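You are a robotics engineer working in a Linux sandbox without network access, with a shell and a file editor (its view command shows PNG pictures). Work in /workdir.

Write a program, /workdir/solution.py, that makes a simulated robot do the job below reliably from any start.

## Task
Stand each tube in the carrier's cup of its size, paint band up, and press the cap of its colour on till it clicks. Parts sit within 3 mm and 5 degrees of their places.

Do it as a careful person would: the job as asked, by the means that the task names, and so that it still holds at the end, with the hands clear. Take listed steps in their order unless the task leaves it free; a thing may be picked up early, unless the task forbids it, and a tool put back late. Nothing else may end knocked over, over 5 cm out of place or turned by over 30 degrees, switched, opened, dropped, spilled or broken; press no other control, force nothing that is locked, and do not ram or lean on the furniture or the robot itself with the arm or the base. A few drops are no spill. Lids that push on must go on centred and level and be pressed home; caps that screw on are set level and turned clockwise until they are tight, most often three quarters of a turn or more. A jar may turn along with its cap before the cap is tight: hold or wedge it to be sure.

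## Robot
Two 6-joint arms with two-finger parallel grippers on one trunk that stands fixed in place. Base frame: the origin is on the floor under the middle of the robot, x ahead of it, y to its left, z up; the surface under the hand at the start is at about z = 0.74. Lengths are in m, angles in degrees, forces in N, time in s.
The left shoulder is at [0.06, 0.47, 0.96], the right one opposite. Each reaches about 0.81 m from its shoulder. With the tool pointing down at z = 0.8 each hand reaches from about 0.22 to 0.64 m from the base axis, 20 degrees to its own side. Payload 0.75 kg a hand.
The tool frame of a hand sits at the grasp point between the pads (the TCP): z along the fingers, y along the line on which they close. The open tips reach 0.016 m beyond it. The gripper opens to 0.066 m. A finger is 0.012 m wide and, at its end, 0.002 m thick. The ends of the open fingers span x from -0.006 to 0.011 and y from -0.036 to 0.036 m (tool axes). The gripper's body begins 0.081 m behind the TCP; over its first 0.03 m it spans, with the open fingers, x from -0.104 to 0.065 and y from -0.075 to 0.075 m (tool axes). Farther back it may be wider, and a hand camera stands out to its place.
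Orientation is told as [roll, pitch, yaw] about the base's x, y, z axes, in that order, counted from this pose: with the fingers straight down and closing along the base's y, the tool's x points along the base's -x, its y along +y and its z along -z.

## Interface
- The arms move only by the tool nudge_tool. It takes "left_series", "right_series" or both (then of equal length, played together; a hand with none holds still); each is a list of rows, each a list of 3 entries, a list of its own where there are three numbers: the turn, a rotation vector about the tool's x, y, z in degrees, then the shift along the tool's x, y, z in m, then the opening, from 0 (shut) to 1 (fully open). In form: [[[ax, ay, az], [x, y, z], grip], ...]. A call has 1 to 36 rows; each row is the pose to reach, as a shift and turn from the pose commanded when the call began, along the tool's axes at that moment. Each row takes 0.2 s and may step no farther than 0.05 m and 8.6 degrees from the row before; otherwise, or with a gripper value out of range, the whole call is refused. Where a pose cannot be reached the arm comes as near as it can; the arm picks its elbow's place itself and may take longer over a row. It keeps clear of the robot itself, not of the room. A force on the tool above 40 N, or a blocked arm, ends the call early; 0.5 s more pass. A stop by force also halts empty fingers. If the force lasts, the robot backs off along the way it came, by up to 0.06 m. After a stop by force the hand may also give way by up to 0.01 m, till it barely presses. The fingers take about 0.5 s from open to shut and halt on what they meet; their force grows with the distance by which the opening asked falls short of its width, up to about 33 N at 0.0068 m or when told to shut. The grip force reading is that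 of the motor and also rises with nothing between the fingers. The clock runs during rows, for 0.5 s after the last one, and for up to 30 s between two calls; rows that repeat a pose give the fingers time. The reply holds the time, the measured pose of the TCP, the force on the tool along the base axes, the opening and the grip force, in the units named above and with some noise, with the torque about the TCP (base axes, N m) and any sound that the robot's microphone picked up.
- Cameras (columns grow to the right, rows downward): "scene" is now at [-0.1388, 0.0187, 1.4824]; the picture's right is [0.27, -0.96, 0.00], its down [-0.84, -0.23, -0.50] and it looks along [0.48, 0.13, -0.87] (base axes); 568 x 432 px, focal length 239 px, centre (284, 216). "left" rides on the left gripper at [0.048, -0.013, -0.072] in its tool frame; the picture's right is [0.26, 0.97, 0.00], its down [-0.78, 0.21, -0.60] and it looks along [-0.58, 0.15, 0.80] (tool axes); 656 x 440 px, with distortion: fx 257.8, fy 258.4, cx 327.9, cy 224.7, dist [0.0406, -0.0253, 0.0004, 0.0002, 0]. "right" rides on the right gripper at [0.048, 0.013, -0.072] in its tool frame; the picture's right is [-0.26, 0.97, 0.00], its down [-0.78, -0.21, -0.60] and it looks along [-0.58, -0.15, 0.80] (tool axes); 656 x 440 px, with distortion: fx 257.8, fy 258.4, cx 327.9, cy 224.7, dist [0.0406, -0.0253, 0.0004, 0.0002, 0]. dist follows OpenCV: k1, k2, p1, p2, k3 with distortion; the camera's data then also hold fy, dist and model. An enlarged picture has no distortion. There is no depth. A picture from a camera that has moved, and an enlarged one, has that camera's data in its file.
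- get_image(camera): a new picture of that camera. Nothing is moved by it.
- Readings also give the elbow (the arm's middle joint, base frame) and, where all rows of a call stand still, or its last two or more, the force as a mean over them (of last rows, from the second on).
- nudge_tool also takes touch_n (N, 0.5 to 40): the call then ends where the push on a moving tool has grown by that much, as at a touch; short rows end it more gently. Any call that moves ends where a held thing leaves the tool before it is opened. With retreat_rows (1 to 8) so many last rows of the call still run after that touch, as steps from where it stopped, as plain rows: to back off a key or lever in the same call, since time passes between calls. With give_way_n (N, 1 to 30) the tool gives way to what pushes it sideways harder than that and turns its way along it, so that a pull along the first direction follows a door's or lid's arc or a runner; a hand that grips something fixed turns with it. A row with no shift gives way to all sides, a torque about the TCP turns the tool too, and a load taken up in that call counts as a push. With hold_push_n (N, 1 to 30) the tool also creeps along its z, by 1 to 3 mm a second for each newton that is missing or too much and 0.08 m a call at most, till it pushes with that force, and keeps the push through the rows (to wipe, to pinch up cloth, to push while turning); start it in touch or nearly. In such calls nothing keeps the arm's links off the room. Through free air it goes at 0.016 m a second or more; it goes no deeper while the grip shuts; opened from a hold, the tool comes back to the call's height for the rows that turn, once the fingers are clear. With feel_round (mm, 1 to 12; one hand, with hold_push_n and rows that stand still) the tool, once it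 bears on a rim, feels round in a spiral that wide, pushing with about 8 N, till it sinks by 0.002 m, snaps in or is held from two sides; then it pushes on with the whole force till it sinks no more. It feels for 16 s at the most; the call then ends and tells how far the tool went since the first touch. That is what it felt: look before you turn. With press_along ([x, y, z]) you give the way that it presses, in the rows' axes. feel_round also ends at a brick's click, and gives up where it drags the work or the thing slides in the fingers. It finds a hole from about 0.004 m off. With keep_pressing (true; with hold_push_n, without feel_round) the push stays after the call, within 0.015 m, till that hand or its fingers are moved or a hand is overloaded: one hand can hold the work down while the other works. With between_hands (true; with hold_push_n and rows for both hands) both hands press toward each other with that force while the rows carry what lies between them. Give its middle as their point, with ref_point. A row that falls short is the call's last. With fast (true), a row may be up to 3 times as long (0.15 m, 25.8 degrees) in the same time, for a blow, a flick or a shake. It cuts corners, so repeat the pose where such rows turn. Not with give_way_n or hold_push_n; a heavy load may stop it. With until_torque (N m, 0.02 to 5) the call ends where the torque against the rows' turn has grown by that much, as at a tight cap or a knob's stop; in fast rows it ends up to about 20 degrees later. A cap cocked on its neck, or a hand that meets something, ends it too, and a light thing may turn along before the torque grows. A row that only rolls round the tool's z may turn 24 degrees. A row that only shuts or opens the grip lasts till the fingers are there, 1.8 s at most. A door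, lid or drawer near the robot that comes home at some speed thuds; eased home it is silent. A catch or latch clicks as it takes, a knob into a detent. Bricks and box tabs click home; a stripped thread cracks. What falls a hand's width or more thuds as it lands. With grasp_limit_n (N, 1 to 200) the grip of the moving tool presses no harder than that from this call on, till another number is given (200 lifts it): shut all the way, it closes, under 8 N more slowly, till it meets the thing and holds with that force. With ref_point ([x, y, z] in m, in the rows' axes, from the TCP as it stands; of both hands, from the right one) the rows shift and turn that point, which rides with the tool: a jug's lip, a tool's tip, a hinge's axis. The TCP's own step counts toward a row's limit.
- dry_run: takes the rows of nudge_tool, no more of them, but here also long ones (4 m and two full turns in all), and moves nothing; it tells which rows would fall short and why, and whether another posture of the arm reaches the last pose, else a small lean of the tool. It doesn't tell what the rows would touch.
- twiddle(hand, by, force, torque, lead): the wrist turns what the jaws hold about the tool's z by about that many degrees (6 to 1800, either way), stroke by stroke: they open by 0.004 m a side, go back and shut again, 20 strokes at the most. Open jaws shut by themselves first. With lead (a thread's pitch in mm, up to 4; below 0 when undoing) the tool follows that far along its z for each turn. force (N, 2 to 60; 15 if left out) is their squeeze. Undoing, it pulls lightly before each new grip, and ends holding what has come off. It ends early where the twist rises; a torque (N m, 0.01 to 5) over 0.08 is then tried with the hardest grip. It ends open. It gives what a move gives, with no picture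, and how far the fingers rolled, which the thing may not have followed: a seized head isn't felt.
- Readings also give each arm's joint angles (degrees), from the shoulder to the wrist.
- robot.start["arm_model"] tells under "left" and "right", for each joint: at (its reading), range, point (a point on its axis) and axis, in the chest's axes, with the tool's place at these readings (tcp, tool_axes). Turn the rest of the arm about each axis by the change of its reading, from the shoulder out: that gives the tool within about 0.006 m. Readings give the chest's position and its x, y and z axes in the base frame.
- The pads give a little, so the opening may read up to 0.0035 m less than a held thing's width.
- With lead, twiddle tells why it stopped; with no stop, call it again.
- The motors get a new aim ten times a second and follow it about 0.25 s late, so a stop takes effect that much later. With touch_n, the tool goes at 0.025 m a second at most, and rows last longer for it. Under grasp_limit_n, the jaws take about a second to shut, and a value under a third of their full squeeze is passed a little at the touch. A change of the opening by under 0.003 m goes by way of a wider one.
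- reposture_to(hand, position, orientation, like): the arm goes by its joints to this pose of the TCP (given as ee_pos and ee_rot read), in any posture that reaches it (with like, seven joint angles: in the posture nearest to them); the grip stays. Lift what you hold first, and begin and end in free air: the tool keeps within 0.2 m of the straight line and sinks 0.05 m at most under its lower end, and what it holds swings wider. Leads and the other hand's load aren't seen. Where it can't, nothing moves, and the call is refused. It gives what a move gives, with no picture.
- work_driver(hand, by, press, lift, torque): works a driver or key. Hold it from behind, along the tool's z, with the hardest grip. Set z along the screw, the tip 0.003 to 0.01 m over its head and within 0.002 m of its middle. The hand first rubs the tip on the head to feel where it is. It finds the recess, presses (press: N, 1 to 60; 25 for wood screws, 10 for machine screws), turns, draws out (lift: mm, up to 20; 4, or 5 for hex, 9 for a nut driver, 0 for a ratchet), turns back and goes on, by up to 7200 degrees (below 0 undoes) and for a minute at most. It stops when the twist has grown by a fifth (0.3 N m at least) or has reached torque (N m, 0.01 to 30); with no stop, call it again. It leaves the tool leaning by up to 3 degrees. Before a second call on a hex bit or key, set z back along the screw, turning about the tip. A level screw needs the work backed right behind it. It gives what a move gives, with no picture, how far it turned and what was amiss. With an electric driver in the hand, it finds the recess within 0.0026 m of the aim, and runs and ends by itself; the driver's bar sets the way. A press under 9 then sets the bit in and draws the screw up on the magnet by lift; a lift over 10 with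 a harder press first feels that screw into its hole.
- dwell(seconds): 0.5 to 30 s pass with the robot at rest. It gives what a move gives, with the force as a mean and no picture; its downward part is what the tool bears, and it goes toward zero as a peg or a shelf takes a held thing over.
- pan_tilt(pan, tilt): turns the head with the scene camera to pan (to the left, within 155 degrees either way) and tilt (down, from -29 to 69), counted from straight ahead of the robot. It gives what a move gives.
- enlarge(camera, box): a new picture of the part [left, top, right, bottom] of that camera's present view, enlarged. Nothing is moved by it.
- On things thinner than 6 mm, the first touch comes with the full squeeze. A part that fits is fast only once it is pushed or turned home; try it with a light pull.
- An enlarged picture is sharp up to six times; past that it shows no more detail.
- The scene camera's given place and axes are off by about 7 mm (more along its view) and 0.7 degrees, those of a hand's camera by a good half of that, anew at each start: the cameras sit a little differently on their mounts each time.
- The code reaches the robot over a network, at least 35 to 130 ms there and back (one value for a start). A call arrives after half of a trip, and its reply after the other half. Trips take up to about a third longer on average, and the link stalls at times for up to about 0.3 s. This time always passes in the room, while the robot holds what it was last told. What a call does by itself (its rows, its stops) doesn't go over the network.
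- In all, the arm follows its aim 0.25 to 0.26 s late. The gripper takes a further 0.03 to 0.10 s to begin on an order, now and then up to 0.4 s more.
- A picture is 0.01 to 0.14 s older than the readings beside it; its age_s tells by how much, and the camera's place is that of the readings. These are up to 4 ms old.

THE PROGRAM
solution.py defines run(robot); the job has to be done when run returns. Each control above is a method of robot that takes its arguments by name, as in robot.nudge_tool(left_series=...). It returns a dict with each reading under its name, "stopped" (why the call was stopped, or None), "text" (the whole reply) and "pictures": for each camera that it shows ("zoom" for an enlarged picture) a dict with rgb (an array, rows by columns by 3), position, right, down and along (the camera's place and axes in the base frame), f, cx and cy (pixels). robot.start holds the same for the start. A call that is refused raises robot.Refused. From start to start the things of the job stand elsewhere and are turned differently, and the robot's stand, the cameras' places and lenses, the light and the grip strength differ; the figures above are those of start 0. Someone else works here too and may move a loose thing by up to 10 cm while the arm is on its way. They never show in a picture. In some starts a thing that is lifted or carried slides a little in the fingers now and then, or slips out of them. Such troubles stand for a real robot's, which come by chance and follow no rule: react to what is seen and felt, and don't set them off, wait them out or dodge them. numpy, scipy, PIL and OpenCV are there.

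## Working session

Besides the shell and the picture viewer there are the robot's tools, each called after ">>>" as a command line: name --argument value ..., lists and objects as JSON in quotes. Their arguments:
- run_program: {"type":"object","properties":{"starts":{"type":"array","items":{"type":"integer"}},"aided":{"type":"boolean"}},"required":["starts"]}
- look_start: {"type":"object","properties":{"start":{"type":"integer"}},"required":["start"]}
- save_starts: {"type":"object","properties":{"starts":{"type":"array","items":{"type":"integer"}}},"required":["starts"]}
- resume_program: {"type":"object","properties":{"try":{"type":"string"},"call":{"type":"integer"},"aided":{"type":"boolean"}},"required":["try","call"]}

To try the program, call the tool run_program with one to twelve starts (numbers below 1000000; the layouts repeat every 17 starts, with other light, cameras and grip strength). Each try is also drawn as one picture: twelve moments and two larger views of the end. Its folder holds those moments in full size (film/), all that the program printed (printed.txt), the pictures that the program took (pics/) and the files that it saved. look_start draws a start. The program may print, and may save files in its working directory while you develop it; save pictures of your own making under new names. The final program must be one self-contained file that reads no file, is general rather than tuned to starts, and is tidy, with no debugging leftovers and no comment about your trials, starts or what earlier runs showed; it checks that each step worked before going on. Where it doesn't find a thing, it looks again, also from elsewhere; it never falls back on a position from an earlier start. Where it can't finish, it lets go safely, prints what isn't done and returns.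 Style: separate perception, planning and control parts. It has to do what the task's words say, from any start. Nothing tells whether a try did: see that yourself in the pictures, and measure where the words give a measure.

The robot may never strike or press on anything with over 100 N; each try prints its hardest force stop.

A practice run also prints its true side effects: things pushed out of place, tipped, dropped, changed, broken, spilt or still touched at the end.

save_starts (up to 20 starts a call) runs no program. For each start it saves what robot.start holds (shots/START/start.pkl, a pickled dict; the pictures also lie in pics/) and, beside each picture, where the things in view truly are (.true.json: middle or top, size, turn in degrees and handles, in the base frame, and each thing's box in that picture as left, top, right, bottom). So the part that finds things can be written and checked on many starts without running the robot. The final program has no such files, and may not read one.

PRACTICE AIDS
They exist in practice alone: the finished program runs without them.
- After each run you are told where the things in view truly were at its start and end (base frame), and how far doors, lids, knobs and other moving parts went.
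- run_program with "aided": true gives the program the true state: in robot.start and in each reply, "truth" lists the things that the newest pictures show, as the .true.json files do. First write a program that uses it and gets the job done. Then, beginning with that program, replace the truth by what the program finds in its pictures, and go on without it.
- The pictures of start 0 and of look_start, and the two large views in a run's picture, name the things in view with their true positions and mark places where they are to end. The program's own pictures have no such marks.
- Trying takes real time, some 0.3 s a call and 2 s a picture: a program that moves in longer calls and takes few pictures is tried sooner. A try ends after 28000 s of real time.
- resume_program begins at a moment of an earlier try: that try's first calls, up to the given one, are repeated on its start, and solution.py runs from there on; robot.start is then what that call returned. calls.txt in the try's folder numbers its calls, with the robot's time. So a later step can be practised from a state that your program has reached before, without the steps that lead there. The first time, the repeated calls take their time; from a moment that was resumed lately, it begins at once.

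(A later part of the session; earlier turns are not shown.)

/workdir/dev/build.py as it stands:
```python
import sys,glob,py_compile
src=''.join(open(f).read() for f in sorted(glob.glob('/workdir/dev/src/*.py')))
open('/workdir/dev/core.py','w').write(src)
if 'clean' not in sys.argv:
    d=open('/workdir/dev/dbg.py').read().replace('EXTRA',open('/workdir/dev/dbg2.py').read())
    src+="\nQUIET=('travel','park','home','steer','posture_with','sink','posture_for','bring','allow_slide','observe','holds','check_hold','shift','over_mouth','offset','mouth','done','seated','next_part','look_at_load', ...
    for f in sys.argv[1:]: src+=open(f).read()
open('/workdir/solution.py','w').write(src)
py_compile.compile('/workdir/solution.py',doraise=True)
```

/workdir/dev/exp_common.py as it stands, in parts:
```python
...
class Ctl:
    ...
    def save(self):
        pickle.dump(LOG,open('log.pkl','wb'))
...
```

View /workdir/dev/ends.png

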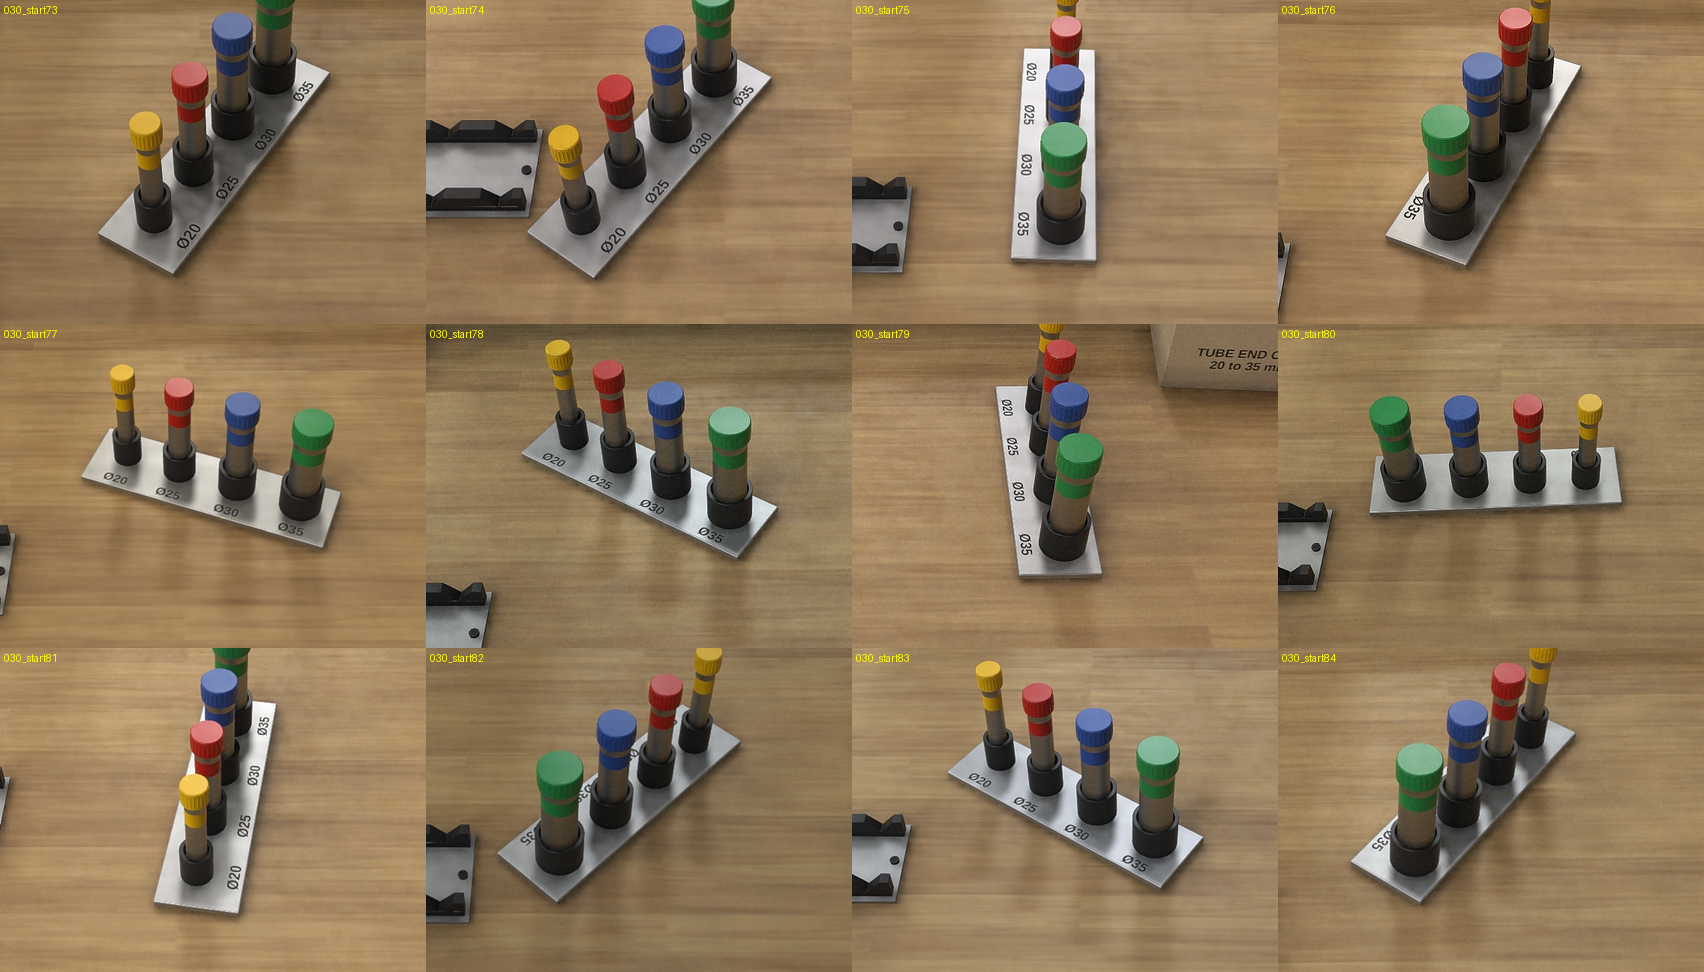

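```bash
cd /workdir/runs/030_start82/pics; python3 - <<'E'
from PIL import Image,ImageDraw
fs=['152_left','163_left','173_right','176_left','204_left','220_right']
M=Image.new('RGB',(3*560,2*376))
for i,f in enumerate(fs):
    im=Image.open(f+'.png').convert('RGB').resize((560,376)); ImageDraw.Draw(im).text((4,4),f,fill=(255,255,0)); M.paste(im,(i%3*560,i//3*376))
M.save('/workdir/dev/s82.png')
E
```

```text
(no output)
```

View /workdir/dev/s82.png

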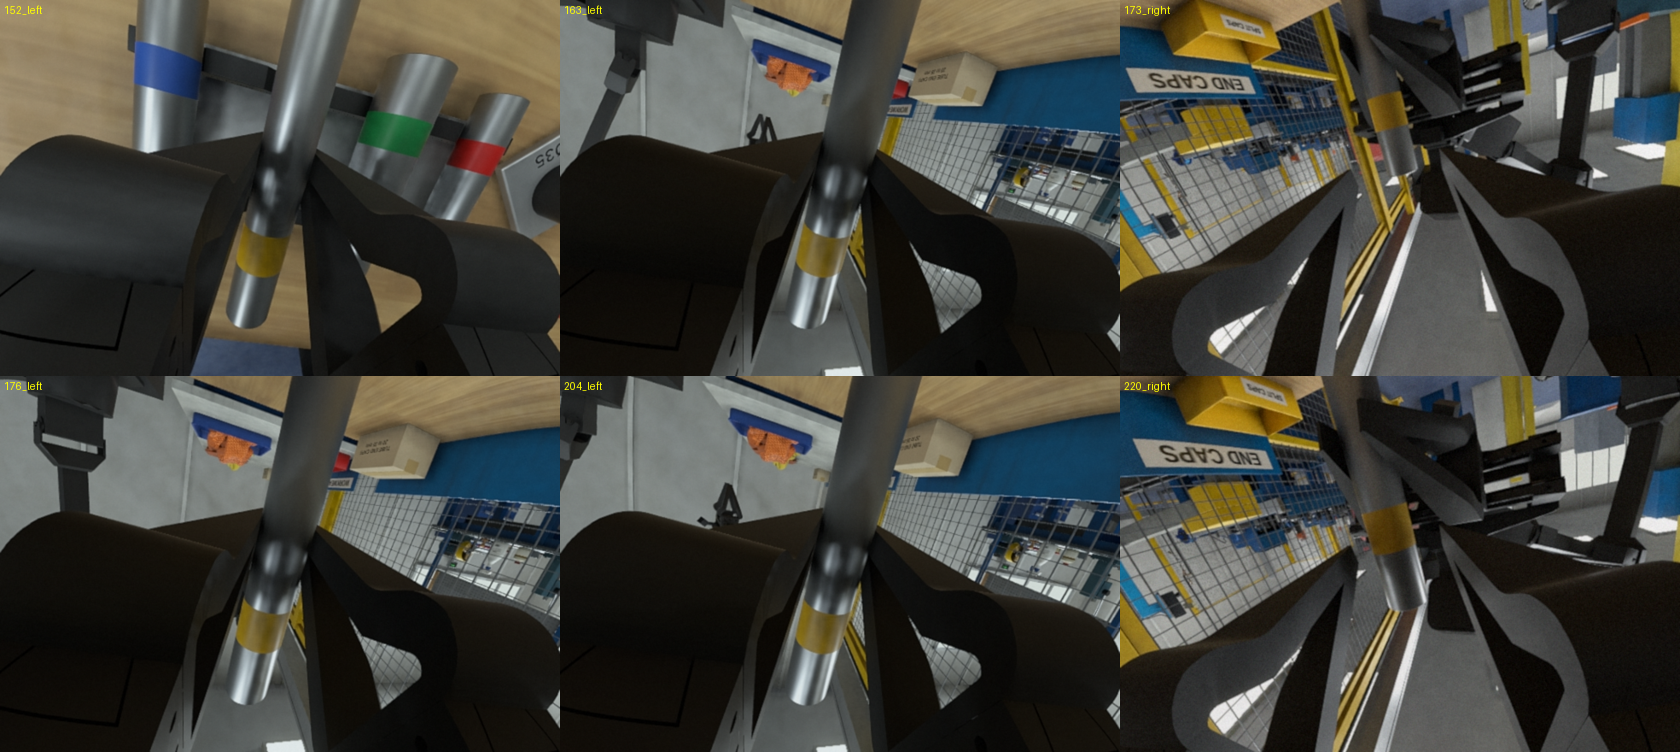

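>>> run_program --starts '[85,86,87,88,89,1003,2011,30017,45678,123457,500009,987654]' --aided false

```text
start 85: the program ran to its end; ended at 670 s after 714 calls; force stops 0; side effects: none; picture: runs/031_start85/film.png
truly, at the start (base frame, m): tube carrier middle [0.391, 0.06, 0.763], turned -93.0 degrees; yellow banded tube middle [0.34, 0.392, 0.766], turned -90.0 degrees; red banded tube middle [0.34, 0.264, 0.77], turned -90.0 degrees; blue banded tube middle [0.34, 0.456, 0.773], turned -90.0 degrees; green banded tube middle [0.34, 0.328, 0.777], turned -90.0 degrees; end cap middle [0.335, -0.129, 0.75], turned 92.0 degrees; end cap middle [0.383, -0.328, 0.75], turned 136.0 degrees; end cap middle [0.283, -0.054, 0.75], turned -11.0 degrees; end cap middle [0.533, -0.067, 0.75], turned 142.0 degrees
truly, at the end (base frame, m): tube carrier middle [0.391, 0.06, 0.763], turned -93.0 degrees; yellow banded tube middle [0.403, 0.165, 0.813], turned 36.0 degrees; red banded tube middle [0.399, 0.1, 0.813], turned -133.0 degrees; blue banded tube middle [0.396, 0.03, 0.813], turned -143.0 degrees; green banded tube middle [0.392, -0.045, 0.813], turned -143.0 degrees; end cap middle [0.403, 0.165, 0.871], turned -11.0 degrees; end cap middle [0.399, 0.1, 0.871], turned -17.0 degrees; end cap middle [0.396, 0.03, 0.871], turned -23.0 degrees; end cap middle [0.392, -0.045, 0.871], turned 159.0 degrees
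All tubes stand and all caps clicked.

start 86: the program ran to its end; ended at 598 s after 698 calls; force stops 0; side effects: none; picture: runs/031_start86/film.png
truly, at the start (base frame, m): tube carrier middle [0.524, 0.045, 0.763], turned 9.0 degrees; yellow banded tube middle [0.49, 0.392, 0.766], turned -90.0 degrees; red banded tube middle [0.49, 0.264, 0.77], turned -90.0 degrees; blue banded tube middle [0.49, 0.456, 0.773], turned -90.0 degrees; green banded tube middle [0.49, 0.328, 0.777], turned -90.0 degrees; end cap middle [0.513, -0.096, 0.75], turned -36.0 degrees; end cap middle [0.433, -0.069, 0.75], turned -14.0 degrees; end cap middle [0.423, -0.214, 0.75], turned 63.0 degrees; end cap middle [0.39, -0.149, 0.75], turned -85.0 degrees
truly, at the end (base frame, m): tube carrier middle [0.525, 0.045, 0.763], turned 9.0 degrees; yellow banded tube middle [0.42, 0.034, 0.813], turned 28.0 degrees; red banded tube middle [0.484, 0.045, 0.813], turned -132.0 degrees; blue banded tube middle [0.553, 0.055, 0.813], turned -131.0 degrees; green banded tube middle [0.52, 0.328, 0.776], turned -104.0 degrees; end cap middle [0.42, 0.034, 0.871], turned -46.0 degrees; end cap middle [0.484, 0.045, 0.871], turned -6.0 degrees; end cap middle [0.553, 0.055, 0.871], turned 61.0 degrees; end cap middle [0.39, -0.149, 0.75], turned -85.0 degrees
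Setback: the left arm was stopped: stopped (left hand): the held thing left the tool; the commanded pose is now the measured one
Setback: there is no way to take the green tube to its place
Setback: there is no way to take the green tube to its place
Setback: there is no way to take the green tube to its place
Setback: there is no way to take the green tube to its place
Setback: there is no way to take the green tube to its place
Setback: there is no way to take the green tube to its place
Setback: there is no way to take the green tube to its place
Setback: there is no way to take the green tube to its place
Not done: green tube, green cap

start 87: the program ran to its end; ended at 814 s after 824 calls; force stops 0; side effects: none; picture: runs/031_start87/film.png
truly, at the start (base frame, m): tube carrier middle [0.548, 0.013, 0.763], turned -176.0 degrees; yellow banded tube middle [0.34, 0.342, 0.766], turned -90.0 degrees; red banded tube middle [0.34, 0.214, 0.77], turned -90.0 degrees; blue banded tube middle [0.34, 0.406, 0.773], turned -90.0 degrees; green banded tube middle [0.34, 0.278, 0.777], turned -90.0 degrees; end cap middle [0.345, -0.178, 0.75], turned 99.0 degrees; end cap middle [0.342, -0.117, 0.75], turned -44.0 degrees; end cap middle [0.29, -0.419, 0.75], turned 140.0 degrees; end cap middle [0.363, -0.292, 0.75], turned 124.0 degrees
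truly, at the end (base frame, m): tube carrier middle [0.548, 0.013, 0.763], turned -176.0 degrees; yellow banded tube middle [0.653, 0.015, 0.813], turned 49.0 degrees; red banded tube middle [0.588, 0.011, 0.813], turned -148.0 degrees; blue banded tube middle [0.518, 0.005, 0.813], turned -136.0 degrees; green banded tube middle [0.443, -0.001, 0.813], turned -136.0 degrees; end cap middle [0.345, -0.178, 0.75], turned 99.0 degrees; end cap middle [0.588, 0.011, 0.871], turned -60.0 degrees; end cap middle [0.518, 0.005, 0.871], turned -65.0 degrees; end cap middle [0.443, -0.001, 0.871], turned -1.0 degrees
Setback: the yellow cap isn't seen where it was
Setback: the yellow cap isn't seen where it was
Setback: the yellow cap isn't seen where it was
Setback: there is no way to take the yellow cap to its place
Setback: there is no way to take the yellow cap to its place
Setback: there is no way to take the yellow cap to its place
Setback: there is no way to take the yellow cap to its place
Setback: there is no way to take the yellow cap to its place
Setback: there is no way to take the yellow cap to its place
Not done: yellow cap

start 88: the program ran to its end; ended at 650 s after 740 calls; force stops 0; side effects: none; picture: runs/031_start88/film.png
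truly, at the start (base frame, m): tube carrier middle [0.534, -0.013, 0.763], turned -177.0 degrees; yellow banded tube middle [0.39, 0.342, 0.766], turned -90.0 degrees; red banded tube middle [0.39, 0.214, 0.77], turned -90.0 degrees; blue banded tube middle [0.39, 0.406, 0.773], turned -90.0 degrees; green banded tube middle [0.39, 0.278, 0.777], turned -90.0 degrees; end cap middle [0.365, -0.272, 0.75], turned 3.0 degrees; end cap middle [0.325, 0.089, 0.75], turned 157.0 degrees; end cap middle [0.438, -0.216, 0.75], turned 90.0 degrees; end cap middle [0.468, -0.288, 0.75], turned -145.0 degrees
truly, at the end (base frame, m): tube carrier middle [0.535, -0.013, 0.763], turned -177.0 degrees; yellow banded tube middle [0.639, -0.013, 0.813], turned -41.0 degrees; red banded tube middle [0.575, -0.017, 0.813], turned -147.0 degrees; blue banded tube middle [0.505, -0.021, 0.813], turned -137.0 degrees; green banded tube middle [0.43, -0.025, 0.813], turned -148.0 degrees; end cap middle [0.639, -0.013, 0.871], turned 15.0 degrees; end cap middle [0.575, -0.017, 0.871], turned 101.0 degrees; end cap middle [0.505, -0.021, 0.871], turned -126.0 degrees; end cap middle [0.43, -0.025, 0.871], turned 98.0 degrees
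All tubes stand and all caps clicked.

start 89: the program ran to its end; ended at 800 s after 945 calls; force stops 0; side effects: none; picture: runs/031_start89/film.png
truly, at the start (base frame, m): tube carrier middle [0.634, -0.173, 0.763], turned 30.0 degrees; yellow banded tube middle [0.44, 0.292, 0.766], turned -90.0 degrees; red banded tube middle [0.44, 0.164, 0.77], turned -90.0 degrees; blue banded tube middle [0.44, 0.356, 0.773], turned -90.0 degrees; green banded tube middle [0.44, 0.228, 0.777], turned -90.0 degrees; end cap middle [0.685, -0.387, 0.75], turned -52.0 degrees; end cap middle [0.305, -0.207, 0.75], turned 16.0 degrees; end cap middle [0.503, -0.446, 0.75], turned 113.0 degrees; end cap middle [0.366, -0.061, 0.75], turned -9.0 degrees
truly, at the end (base frame, m): tube carrier middle [0.634, -0.172, 0.763], turned 30.0 degrees; yellow banded tube middle [0.539, -0.22, 0.813], turned -44.0 degrees; red banded tube middle [0.596, -0.187, 0.813], turned 49.0 degrees; blue banded tube middle [0.441, -0.007, 0.755], turned -46.0 degrees; green banded tube middle [0.722, -0.115, 0.813], turned 121.0 degrees; end cap middle [0.539, -0.22, 0.871], turned -29.0 degrees; end cap middle [0.596, -0.187, 0.871], turned -154.0 degrees; end cap middle [0.503, -0.446, 0.75], turned 113.0 degrees; end cap middle [0.722, -0.115, 0.871], turned -29.0 degrees
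Setback: the right arm was stopped: stopped (right hand): the held thing left the tool; the commanded pose is now the measured one
Setback: the blue tube isn't seen where it was
Setback: there is no way to place the blue tube as it is held
Setback: there is no way to place the blue tube as it is held
Setback: there is no way to place the blue tube as it is held
Setback: there is no way to place the blue tube as it is held
Setback: there is no way to place the blue tube as it is held
Setback: there is no way to place the blue tube as it is held
Setback: there is no way to place the blue tube as it is held
Setback: the right arm was stopped: stopped (right hand): the held thing left the tool; the commanded pose is now the measured one
Not done: blue tube, blue cap

start 1003: the program ran to its end; ended at 607 s after 736 calls; force stops 0; side effects: none; picture: runs/031_start1003/film.png
truly, at the start (base frame, m): tube carrier middle [0.391, 0.06, 0.763], turned -93.0 degrees; yellow banded tube middle [0.34, 0.392, 0.766], turned -90.0 degrees; red banded tube middle [0.34, 0.264, 0.77], turned -90.0 degrees; blue banded tube middle [0.34, 0.456, 0.773], turned -90.0 degrees; green banded tube middle [0.34, 0.328, 0.777], turned -90.0 degrees; end cap middle [0.335, -0.129, 0.75], turned 92.0 degrees; end cap middle [0.383, -0.328, 0.75], turned 136.0 degrees; end cap middle [0.283, -0.054, 0.75], turned -11.0 degrees; end cap middle [0.533, -0.067, 0.75], turned 142.0 degrees
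truly, at the end (base frame, m): tube carrier middle [0.391, 0.06, 0.763], turned -93.0 degrees; yellow banded tube middle [0.403, 0.165, 0.813], turned 44.0 degrees; red banded tube middle [0.399, 0.1, 0.813], turned -135.0 degrees; blue banded tube middle [0.396, 0.03, 0.813], turned -145.0 degrees; green banded tube middle [0.392, -0.045, 0.813], turned -143.0 degrees; end cap middle [0.403, 0.165, 0.871], turned -11.0 degrees; end cap middle [0.399, 0.1, 0.871], turned -18.0 degrees; end cap middle [0.396, 0.03, 0.871], turned -23.0 degrees; end cap middle [0.392, -0.045, 0.871], turned 149.0 degrees
All tubes stand and all caps clicked.

start 2011: the program ran to its end; ended at 572 s after 681 calls; force stops 0; side effects: none; picture: runs/031_start2011/film.png
truly, at the start (base frame, m): tube carrier middle [0.502, 0.022, 0.763], turned -31.0 degrees; yellow banded tube middle [0.34, 0.392, 0.766], turned -90.0 degrees; red banded tube middle [0.34, 0.264, 0.77], turned -90.0 degrees; blue banded tube middle [0.34, 0.456, 0.773], turned -90.0 degrees; green banded tube middle [0.34, 0.328, 0.777], turned -90.0 degrees; end cap middle [0.453, -0.182, 0.75], turned -70.0 degrees; end cap middle [0.279, -0.194, 0.75], turned -157.0 degrees; end cap middle [0.268, -0.126, 0.75], turned 115.0 degrees; end cap middle [0.304, -0.036, 0.75], turned -22.0 degrees
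truly, at the end (base frame, m): tube carrier middle [0.503, 0.023, 0.763], turned -31.0 degrees; yellow banded tube middle [0.416, 0.082, 0.813], turned 41.0 degrees; red banded tube middle [0.471, 0.048, 0.813], turned -161.0 degrees; blue banded tube middle [0.531, 0.013, 0.813], turned -164.0 degrees; green banded tube middle [0.595, -0.027, 0.813], turned -152.0 degrees; end cap middle [0.416, 0.082, 0.871], turned 29.0 degrees; end cap middle [0.471, 0.048, 0.871], turned 51.0 degrees; end cap middle [0.531, 0.013, 0.871], turned -178.0 degrees; end cap middle [0.595, -0.027, 0.871], turned -133.0 degrees
All tubes stand and all caps clicked.

start 30017: the program ran to its end; ended at 664 s after 715 calls; force stops 0; side effects: none; picture: runs/031_start30017/film.png
truly, at the start (base frame, m): tube carrier middle [0.432, 0.05, 0.763], turned 92.0 degrees; yellow banded tube middle [0.34, 0.392, 0.766], turned -90.0 degrees; red banded tube middle [0.34, 0.264, 0.77], turned -90.0 degrees; blue banded tube middle [0.34, 0.456, 0.773], turned -90.0 degrees; green banded tube middle [0.34, 0.328, 0.777], turned -90.0 degrees; end cap middle [0.281, 0.072, 0.75], turned -172.0 degrees; end cap middle [0.283, -0.292, 0.75], turned -112.0 degrees; end cap middle [0.275, -0.197, 0.75], turned 80.0 degrees; end cap middle [0.347, -0.355, 0.75], turned 116.0 degrees
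truly, at the end (base frame, m): tube carrier middle [0.433, 0.05, 0.763], turned 92.0 degrees; yellow banded tube middle [0.431, -0.056, 0.813], turned 82.0 degrees; red banded tube middle [0.428, 0.009, 0.813], turned -137.0 degrees; blue banded tube middle [0.425, 0.079, 0.813], turned -137.0 degrees; green banded tube middle [0.422, 0.154, 0.813], turned -130.0 degrees; end cap middle [0.431, -0.056, 0.871], turned 121.0 degrees; end cap middle [0.428, 0.009, 0.871], turned 41.0 degrees; end cap middle [0.425, 0.079, 0.871], turned -37.0 degrees; end cap middle [0.422, 0.154, 0.871], turned -178.0 degrees
All tubes stand and all caps clicked.

start 45678: the program ran to its end; ended at 673 s after 805 calls; force stops 0; side effects: none; picture: runs/031_start45678/film.png
truly, at the start (base frame, m): tube carrier middle [0.601, -0.112, 0.763], turned 142.0 degrees; yellow banded tube middle [0.44, 0.242, 0.766], turned -90.0 degrees; red banded tube middle [0.44, 0.114, 0.77], turned -90.0 degrees; blue banded tube middle [0.44, 0.306, 0.773], turned -90.0 degrees; green banded tube middle [0.44, 0.178, 0.777], turned -90.0 degrees; end cap middle [0.415, -0.404, 0.75], turned -38.0 degrees; end cap middle [0.457, -0.327, 0.75], turned -70.0 degrees; end cap middle [0.414, -0.178, 0.75], turned -160.0 degrees; end cap middle [0.373, 0.006, 0.75], turned 9.0 degrees
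truly, at the end (base frame, m): tube carrier middle [0.602, -0.111, 0.763], turned 142.0 degrees; yellow banded tube middle [0.68, -0.181, 0.813], turned -31.0 degrees; red banded tube middle [0.629, -0.141, 0.813], turned 121.0 degrees; blue banded tube middle [0.574, -0.098, 0.813], turned 155.0 degrees; green banded tube middle [0.515, -0.052, 0.813], turned -159.0 degrees; end cap middle [0.68, -0.181, 0.871], turned -168.0 degrees; end cap middle [0.629, -0.141, 0.871], turned 77.0 degrees; end cap middle [0.574, -0.098, 0.871], turned -38.0 degrees; end cap middle [0.515, -0.052, 0.871], turned 11.0 degrees
All tubes stand and all caps clicked.

start 123457: the program ran to its end; ended at 663 s after 786 calls; force stops 0; side effects: none; picture: runs/031_start123457/film.png
truly, at the start (base frame, m): tube carrier middle [0.534, -0.013, 0.763], turned -177.0 degrees; yellow banded tube middle [0.39, 0.342, 0.766], turned -90.0 degrees; red banded tube middle [0.39, 0.214, 0.77], turned -90.0 degrees; blue banded tube middle [0.39, 0.406, 0.773], turned -90.0 degrees; green banded tube middle [0.39, 0.278, 0.777], turned -90.0 degrees; end cap middle [0.365, -0.272, 0.75], turned 3.0 degrees; end cap middle [0.325, 0.089, 0.75], turned 157.0 degrees; end cap middle [0.438, -0.216, 0.75], turned 90.0 degrees; end cap middle [0.468, -0.288, 0.75], turned -145.0 degrees
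truly, at the end (base frame, m): tube carrier middle [0.535, -0.013, 0.763], turned -177.0 degrees; yellow banded tube middle [0.639, -0.013, 0.813], turned 42.0 degrees; red banded tube middle [0.575, -0.017, 0.813], turned -144.0 degrees; blue banded tube middle [0.505, -0.021, 0.813], turned -136.0 degrees; green banded tube middle [0.43, -0.025, 0.813], turned -146.0 degrees; end cap middle [0.639, -0.013, 0.871], turned 13.0 degrees; end cap middle [0.575, -0.017, 0.871], turned 100.0 degrees; end cap middle [0.505, -0.021, 0.871], turned -125.0 degrees; end cap middle [0.43, -0.025, 0.871], turned 98.0 degrees
All tubes stand and all caps clicked.

start 500009: the program ran to its end; ended at 610 s after 713 calls; force stops 0; side effects: none; picture: runs/031_start500009/film.png
truly, at the start (base frame, m): tube carrier middle [0.502, 0.023, 0.763], turned -31.0 degrees; yellow banded tube middle [0.34, 0.392, 0.766], turned -90.0 degrees; red banded tube middle [0.34, 0.264, 0.77], turned -90.0 degrees; blue banded tube middle [0.34, 0.456, 0.773], turned -90.0 degrees; green banded tube middle [0.34, 0.328, 0.777], turned -90.0 degrees; end cap middle [0.453, -0.182, 0.75], turned -70.0 degrees; end cap middle [0.279, -0.193, 0.75], turned -157.0 degrees; end cap middle [0.268, -0.126, 0.75], turned 115.0 degrees; end cap middle [0.304, -0.036, 0.75], turned -22.0 degrees; bench bin middle [0.745, 0.51, 0.77], turned -87.0 degrees
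truly, at the end (base frame, m): tube carrier middle [0.503, 0.023, 0.763], turned -31.0 degrees; yellow banded tube middle [0.416, 0.082, 0.813], turned 44.0 degrees; red banded tube middle [0.471, 0.048, 0.813], turned -161.0 degrees; blue banded tube middle [0.531, 0.013, 0.813], turned -164.0 degrees; green banded tube middle [0.595, -0.027, 0.813], turned -153.0 degrees; end cap middle [0.416, 0.082, 0.871], turned 39.0 degrees; end cap middle [0.471, 0.048, 0.871], turned 42.0 degrees; end cap middle [0.531, 0.013, 0.871], turned -177.0 degrees; end cap middle [0.595, -0.027, 0.871], turned -133.0 degrees
All tubes stand and all caps clicked.

start 987654: the program ran to its end; ended at 622 s after 706 calls; force stops 0; side effects: none; picture: runs/031_start987654/film.png
truly, at the start (base frame, m): tube carrier middle [0.502, 0.022, 0.763], turned -31.0 degrees; yellow banded tube middle [0.34, 0.392, 0.766], turned -90.0 degrees; red banded tube middle [0.34, 0.264, 0.77], turned -90.0 degrees; blue banded tube middle [0.34, 0.456, 0.773], turned -90.0 degrees; green banded tube middle [0.34, 0.328, 0.777], turned -90.0 degrees; end cap middle [0.453, -0.182, 0.75], turned -70.0 degrees; end cap middle [0.279, -0.194, 0.75], turned -157.0 degrees; end cap middle [0.268, -0.126, 0.75], turned 115.0 degrees; end cap middle [0.304, -0.036, 0.75], turned -22.0 degrees
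truly, at the end (base frame, m): tube carrier middle [0.503, 0.023, 0.763], turned -31.0 degrees; yellow banded tube middle [0.416, 0.082, 0.813], turned 36.0 degrees; red banded tube middle [0.471, 0.048, 0.813], turned -161.0 degrees; blue banded tube middle [0.531, 0.013, 0.813], turned -164.0 degrees; green banded tube middle [0.596, -0.027, 0.813], turned -152.0 degrees; end cap middle [0.416, 0.082, 0.871], turned 28.0 degrees; end cap middle [0.471, 0.048, 0.871], turned 50.0 degrees; end cap middle [0.531, 0.013, 0.871], turned -178.0 degrees; end cap middle [0.596, -0.027, 0.871], turned -135.0 degrees
All tubes stand and all caps clicked.
```

View /workdir/runs/031_start86/film.png

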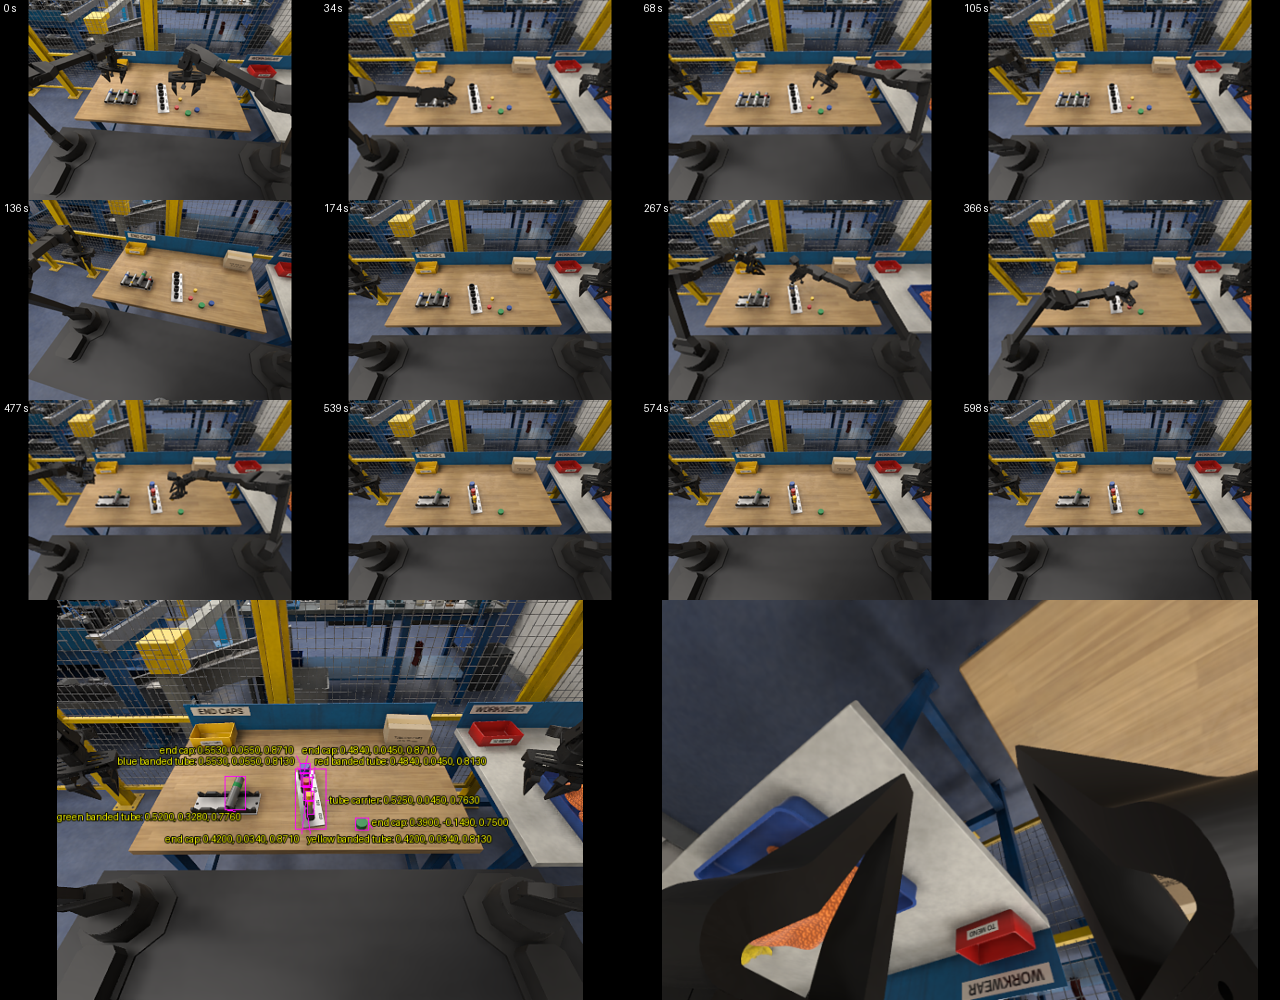

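```bash
cd /workdir/runs; for r in 86 87 89; do echo == $r; grep pan_tilt 031_start$r/calls.txt | tr '\n' ';'; echo; grep -v "s [a-z_]*$" 031_start$r/calls.txt | head; done; ls 031_start87/pics | grep png | sort -n | sed -n 25,110p | tr '\n' ' '
```

```text
== 86
7 8.2 s pan_tilt;134 129.8 s pan_tilt;145 134.9 s pan_tilt;152 139.8 s pan_tilt;166 157.4 s pan_tilt;180 172.8 s pan_tilt;627 537.9 s pan_tilt;640 549.6 s pan_tilt;653 561.3 s pan_tilt;666 573.0 s pan_tilt;679 584.7 s pan_tilt;692 596.6 s pan_tilt;
== 87
8 10.0 s pan_tilt;207 203.1 s pan_tilt;242 234.5 s pan_tilt;275 266.1 s pan_tilt;749 694.7 s pan_tilt;763 718.4 s pan_tilt;777 742.2 s pan_tilt;791 766.1 s pan_tilt;805 789.5 s pan_tilt;819 812.3 s pan_tilt;
== 89
6 7.4 s pan_tilt;384 338.9 s pan_tilt;426 376.0 s pan_tilt;437 383.6 s pan_tilt;448 391.2 s pan_tilt;459 398.8 s pan_tilt;470 406.1 s pan_tilt;481 413.3 s pan_tilt;492 420.5 s pan_tilt;503 428.0 s pan_tilt;602 523.9 s pan_tilt;939 797.8 s pan_tilt;
043_left.png 054_left.png 068_left.png 079_left.png 088_right.png 092_right.png 103_right.png 116_right.png 127_right.png 143_left.png 146_left.png 149_left.png 156_left.png 171_left.png 172_zoom.png 173_zoom.png 177_left.png 178_zoom.png 179_zoom.png 187_left.png 188_zoom.png 189_zoom.png 192_left.png 193_zoom.png 194_zoom.png 200_left.png 201_zoom.png 202_zoom.png 207_left.png 208_zoom.png 222_left.png 225_left.png 228_left.png 229_left.png 239_scene.png 240_zoom.png 241_zoom.png 242_zoom.png 243_zoom.png 244_zoom.png 245_zoom.png 246_zoom.png 247_zoom.png 248_zoom.png 249_zoom.png 258_left.png 261_left.png 264_left.png 265_left.png 276_scene.png 277_zoom.png 278_zoom.png 279_zoom.png 280_zoom.png 281_zoom.png 282_zoom.png 283_zoom.png 284_zoom.png 285_zoom.png 286_zoom.png 294_left.png 297_left.png 300_left.png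 301_left.png 311_scene.png 312_zoom.png 313_zoom.png 314_zoom.png 315_zoom.png 316_zoom.png 317_zoom.png 318_zoom.png 319_zoom.png 320_zoom.png 321_zoom.png 327_left.png 331_left.png 334_left.png 340_left.png 354_left.png 355_zoom.png 356_zoom.png 362_left.png 363_zoom.png 364_zoom.png 369_left.png 
```

```bash
cat > /workdir/dev/mont.py <<'E'
import sys,glob
from PIL import Image,ImageDraw
run=sys.argv[1]; ns=sys.argv[2:]
M=Image.new('RGB',(3*560,((len(ns)+2)//3)*390))
for i,n in enumerate(ns):
    f=glob.glob('/workdir/runs/%s/%s'%(run,'pics/%03d_*.png'%int(n) if n[0]!='o' else 'ov/%03d_*.jpg'%int(n[1:])))[0]
    im=Image.open(f).convert('RGB'); im=im.resize((560,int(560*im.height/im.width)),Image.LANCZOS); ImageDraw.Draw(im).text((4,4),f.split('/')[-1],fill=(255,255,0)); M.paste(im,(i%3*560,i//3*390))
M.save('/workdir/dev/m.png')
E
cd /workdir/dev; python3 mont.py 031_start87 222 225 228 264 297 300; cp m.png m87.png; ls ../runs/031_start86/pics | grep png | sort -n | sed -n 30,75p | tr '\n' ' '; ls ../runs/031_start86/pics | grep png | sort -n | tail -8 | tr '\n' ' '; sed -n 108,135p ../runs/031_start86/calls.txt | awk '{printf "%s:%s:%s ", $1,$2,$4}'
```

```text
082_right.png 087_right.png 096_right.png 108_right.png 117_right.png 129_left.png 133_left.png 136_left.png 143_left.png 157_scene.png 158_zoom.png 159_zoom.png 160_zoom.png 161_zoom.png 162_zoom.png 163_zoom.png 164_zoom.png 165_zoom.png 168_scene.png 169_zoom.png 170_zoom.png 171_zoom.png 172_zoom.png 175_scene.png 176_zoom.png 177_zoom.png 178_zoom.png 179_zoom.png 180_zoom.png 185_left.png 191_scene.png 192_zoom.png 193_zoom.png 194_zoom.png 195_zoom.png 196_zoom.png 201_left.png 206_scene.png 207_zoom.png 208_zoom.png 209_zoom.png 210_zoom.png 211_zoom.png 218_left.png 221_left.png 224_left.png 729_zoom.png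 730_zoom.png 734_left.png 739_scene.png 740_zoom.png 741_zoom.png 742_zoom.png 743_zoom.png 108:105.0:reposture_to 109:106.1:reposture_to 110:107.3:reposture_to 111:108.6:dwell 112:108.7:get_image 113:109.5:reposture_to 114:110.9:dwell 115:111.0:get_image 116:111.8:reposture_to 117:113.2:dwell 118:113.2:get_image 119:114.1:reposture_to 120:115.4:nudge_tool 121:116.3:reposture_to 122:117.1:reposture_to 123:118.5:dwell 124:118.5:get_image 125:119.6:reposture_to 126:121.3:reposture_to 127:122.0:reposture_to 128:122.8:reposture_to 129:124.0:nudge_tool 130:125.3:nudge_tool 131:126.5:reposture_to 132:127.6:reposture_to 133:128.8:reposture_to 134:129.8:pan_tilt 135:131.2:dwell 
```

View /workdir/dev/m87.png

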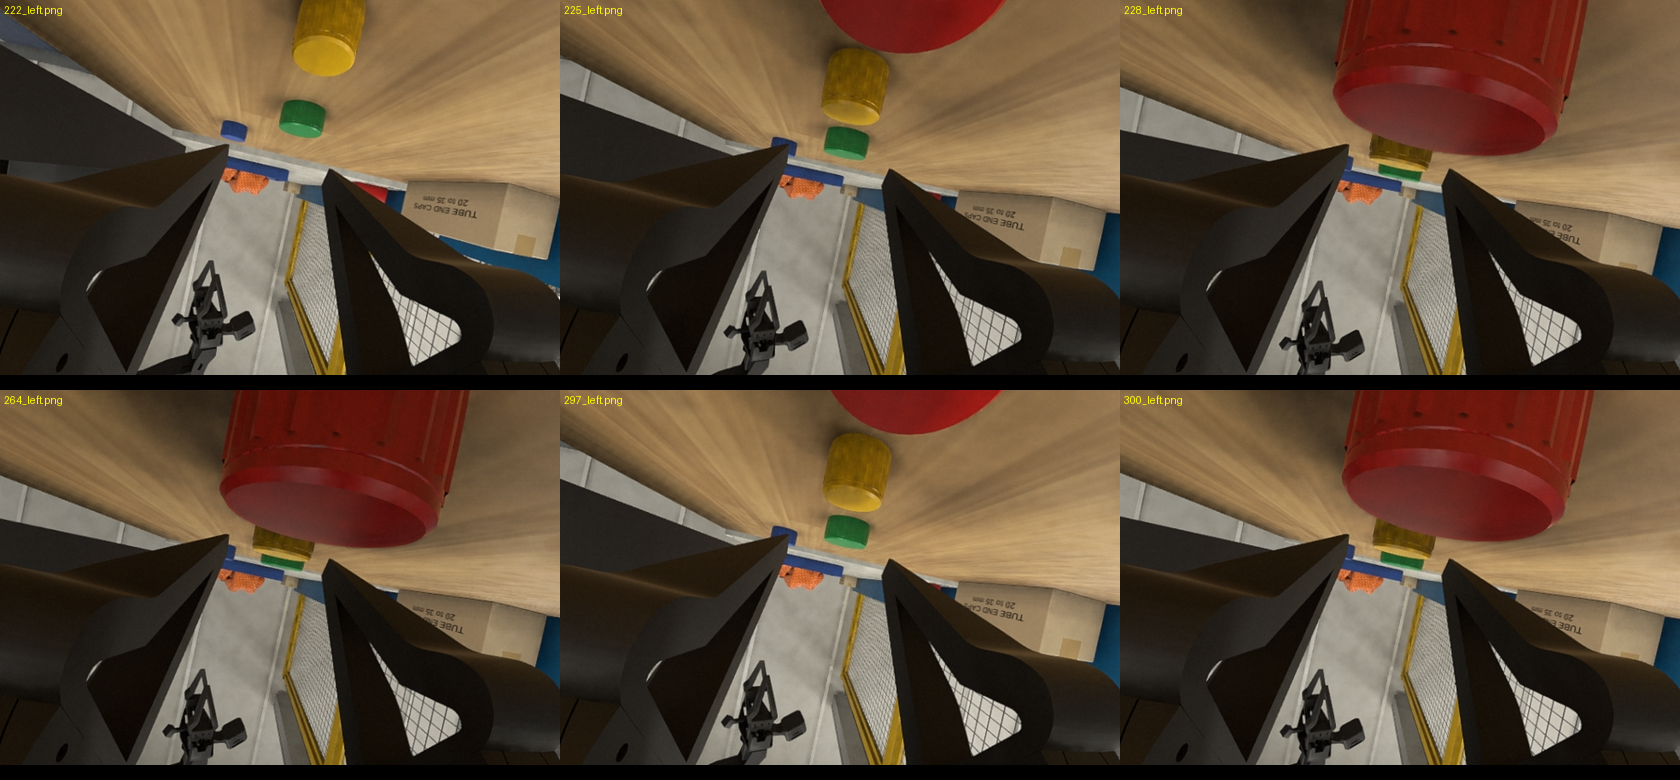

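```bash
cd /workdir/dev; python3 build.py; python3 mont.py 031_start86 143 160 185 201 734 741; cp m.png m86.png; cat off.py t14.py; cat drop.py | head -40
```

```text
"""offline helpers: a belief from the truth of a saved start"""
import pickle,json,time
from core import *
np.set_printoptions(precision=2, suppress=True, linewidth=200)
def setup(i):
    start=pickle.load(open(f'/workdir/shots/{i}/start.pkl','rb'))
    things=json.load(open(f'/workdir/shots/{i}/pics/000_scene.true.json'))['things']
    carrier=Carrier(); tubes={c:Tube(c,carrier) for c in TUBE_RADII}; caps={c:Cap(tubes[c]) for c in TUBE_RADII}
    parts=[carrier,*tubes.values(),*caps.values()]
    b=Belief({s:Chain(s,start) for s in SIDES},parts)
    for s in SIDES: b.joints[s]=np.delete(start[s+'_joint angles'],2)*DEG
    for t in things:
        c=np.array(t['centre'],float)
        if t['name']=='tube carrier':
            R=rotation(0,0,t['yaw']*DEG); b.hang(carrier,None,pose_of(np.r_[c[:2],TABLE]+R@(0,0.006,0),R),spreads(1,1,1,1,1,1))
        elif t['name']=='end cap':
            col={26:'yellow',31:'red',36:'blue',41:'green'}[int(round(t['size'][0]*1000))]
            b.hang(caps[col],None,pose_of(c),spreads(1,1,1,1,1,1))
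        elif 'banded' in t['name']:
            col=t['name'].split()[0]
            b.hang(tubes[col],None,lying(c,np.pi if col=='yellow' else 0),spreads(1,1,1,1,1,1))
    pl=Planner(b,carrier); pl.tubes=tubes; pl.caps=caps
    for tube in tubes.values():
        pose=b.pose(tube); across=unit(np.cross(pose[:3,2],UP))
        for along in (-0.04,0.04):
            centre=carry(pose,along*UP); b.fixtures.append(np.r_[centre[:2],TABLE+0.018,across,0.04,0.009])
    for s in SIDES: b.joints[s]=pl.parked(s)
    return b,pl
"""dry plan of the whole job on each layout"""
from off import *
import sys
def dry(b,pl,verbose=True):
    out=[]; ok=True
    order=pl.order(list(pl.caps.values()))
    for cap in order:
        for part in (cap.mate,cap):
            txt=part.name.replace(' ','')[:1]+part.name.split()[1][0]+':'
            for k in range(6):
                L=b.layout(); side=b.parent[part]
                if side is None:
                    st=pl.best_picking(part,L)
                    if st.cost==np.inf: txt+='NOPICK'; ok=False; break
                    b.joints[st.side]=st.q; b.hang(part,st.side,b.pose(st.side)@st.grip,np.eye(6)); txt+='%s%.0f(%.1f)'%(st.side[0].upper(),np.arccos(-st.grip[2,2])/DEG,st.cost)
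                    continue
                g=b.local[part]; d=pl.placing(side,part,g,L); t=pl.passing_on(part,L)(side,g) if d.cost>pl.EASY else d
                if t.cost<d.cost and t.side!=side:
                    gi,ta=pl.meeting(part,side,t.grip); b.joints[ta.side]=ta.q; b.hang(part,ta.side,b.pose(ta.side)@ta.grip,np.eye(6)); txt+='>H%.0f'%(np.arccos(-t.grip[2,2])/DEG); b.joints[side]=pl.parked(side)
                elif t.cost<d.cost:
                    b.hang(part,None,b.chains[side].pose(t.q)@t.grip,np.eye(6)); txt+='>T'
                elif d.cost==np.inf: txt+='NOPLACE'; ok=False; break
                else:
                    try: w=pl.waiting(part,d); txt+='[%.1f %d]'%(d.cost,1000*(b.chains[side].pose(w)[2,3]-b.chains[side].pose(d.q)[2,3]))
                    except Setback: txt+='NOWAIT'; ok=False
                    break
            b.hang(part,part.mate,part.home(b.layout()),np.eye(6)); out.append(txt)
            for s in SIDES: b.joints[s]=pl.parked(s)
    return ok,' '.join(out)
if __name__=='__main__':
  for i in map(int,sys.argv[1:]):
    t=time.time(); b,pl=setup(i); ok,txt=dry(b,pl); print(i,ok,'%.0fs'%(time.time()-t),txt,flush=True)

# practice only: let each part fall once, some moves after it was picked
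DROP = dict(count=None, done=set())
def _picked(self, r, part, stance):
    DBG['limit'] = 16
    if 'rnd' not in DBG or DBG['n'] < DBG.get('lastpick', 0): DBG['rnd'] = np.random.default_rng(int(abs(DBG['start']['left_ee_pos'][0]) * 1e4) + int(DBG['start']['pictures']['scene']['f'] * 100)); DROP['done'] = set()
    DBG['lastpick'] = DBG['n']
    if part.name not in DROP['done'] and (DROP_KINDS in part.name):
        DROP.update(count=int(DBG['rnd'].integers(1, 7)), side=stance.side); DROP['done'].add(part.name)
wrap(Skills, 'pick', after=_picked)
def _sent(self, r, aim):
    if DROP['count'] is not None and self.side == DROP['side']:
        DROP['count'] -= 1
        if DROP['count'] <= 0 and self.belief.held_by(self.side):
            DROP['count'] = None
            say('   ## DROP', DBG['n'], self.belief.held_by(self.side).name, self.belief.pose(self.belief.held_by(self.side))[:3, 3].round(3) * 1000)
            self.set_fingers(self.width + 0.006); self.set_fingers(0); self.stopped = True
            raise Setback('practice drop')
wrap(Arm, 'send', after=_sent)
DROP_KINDS = 'cap'
```

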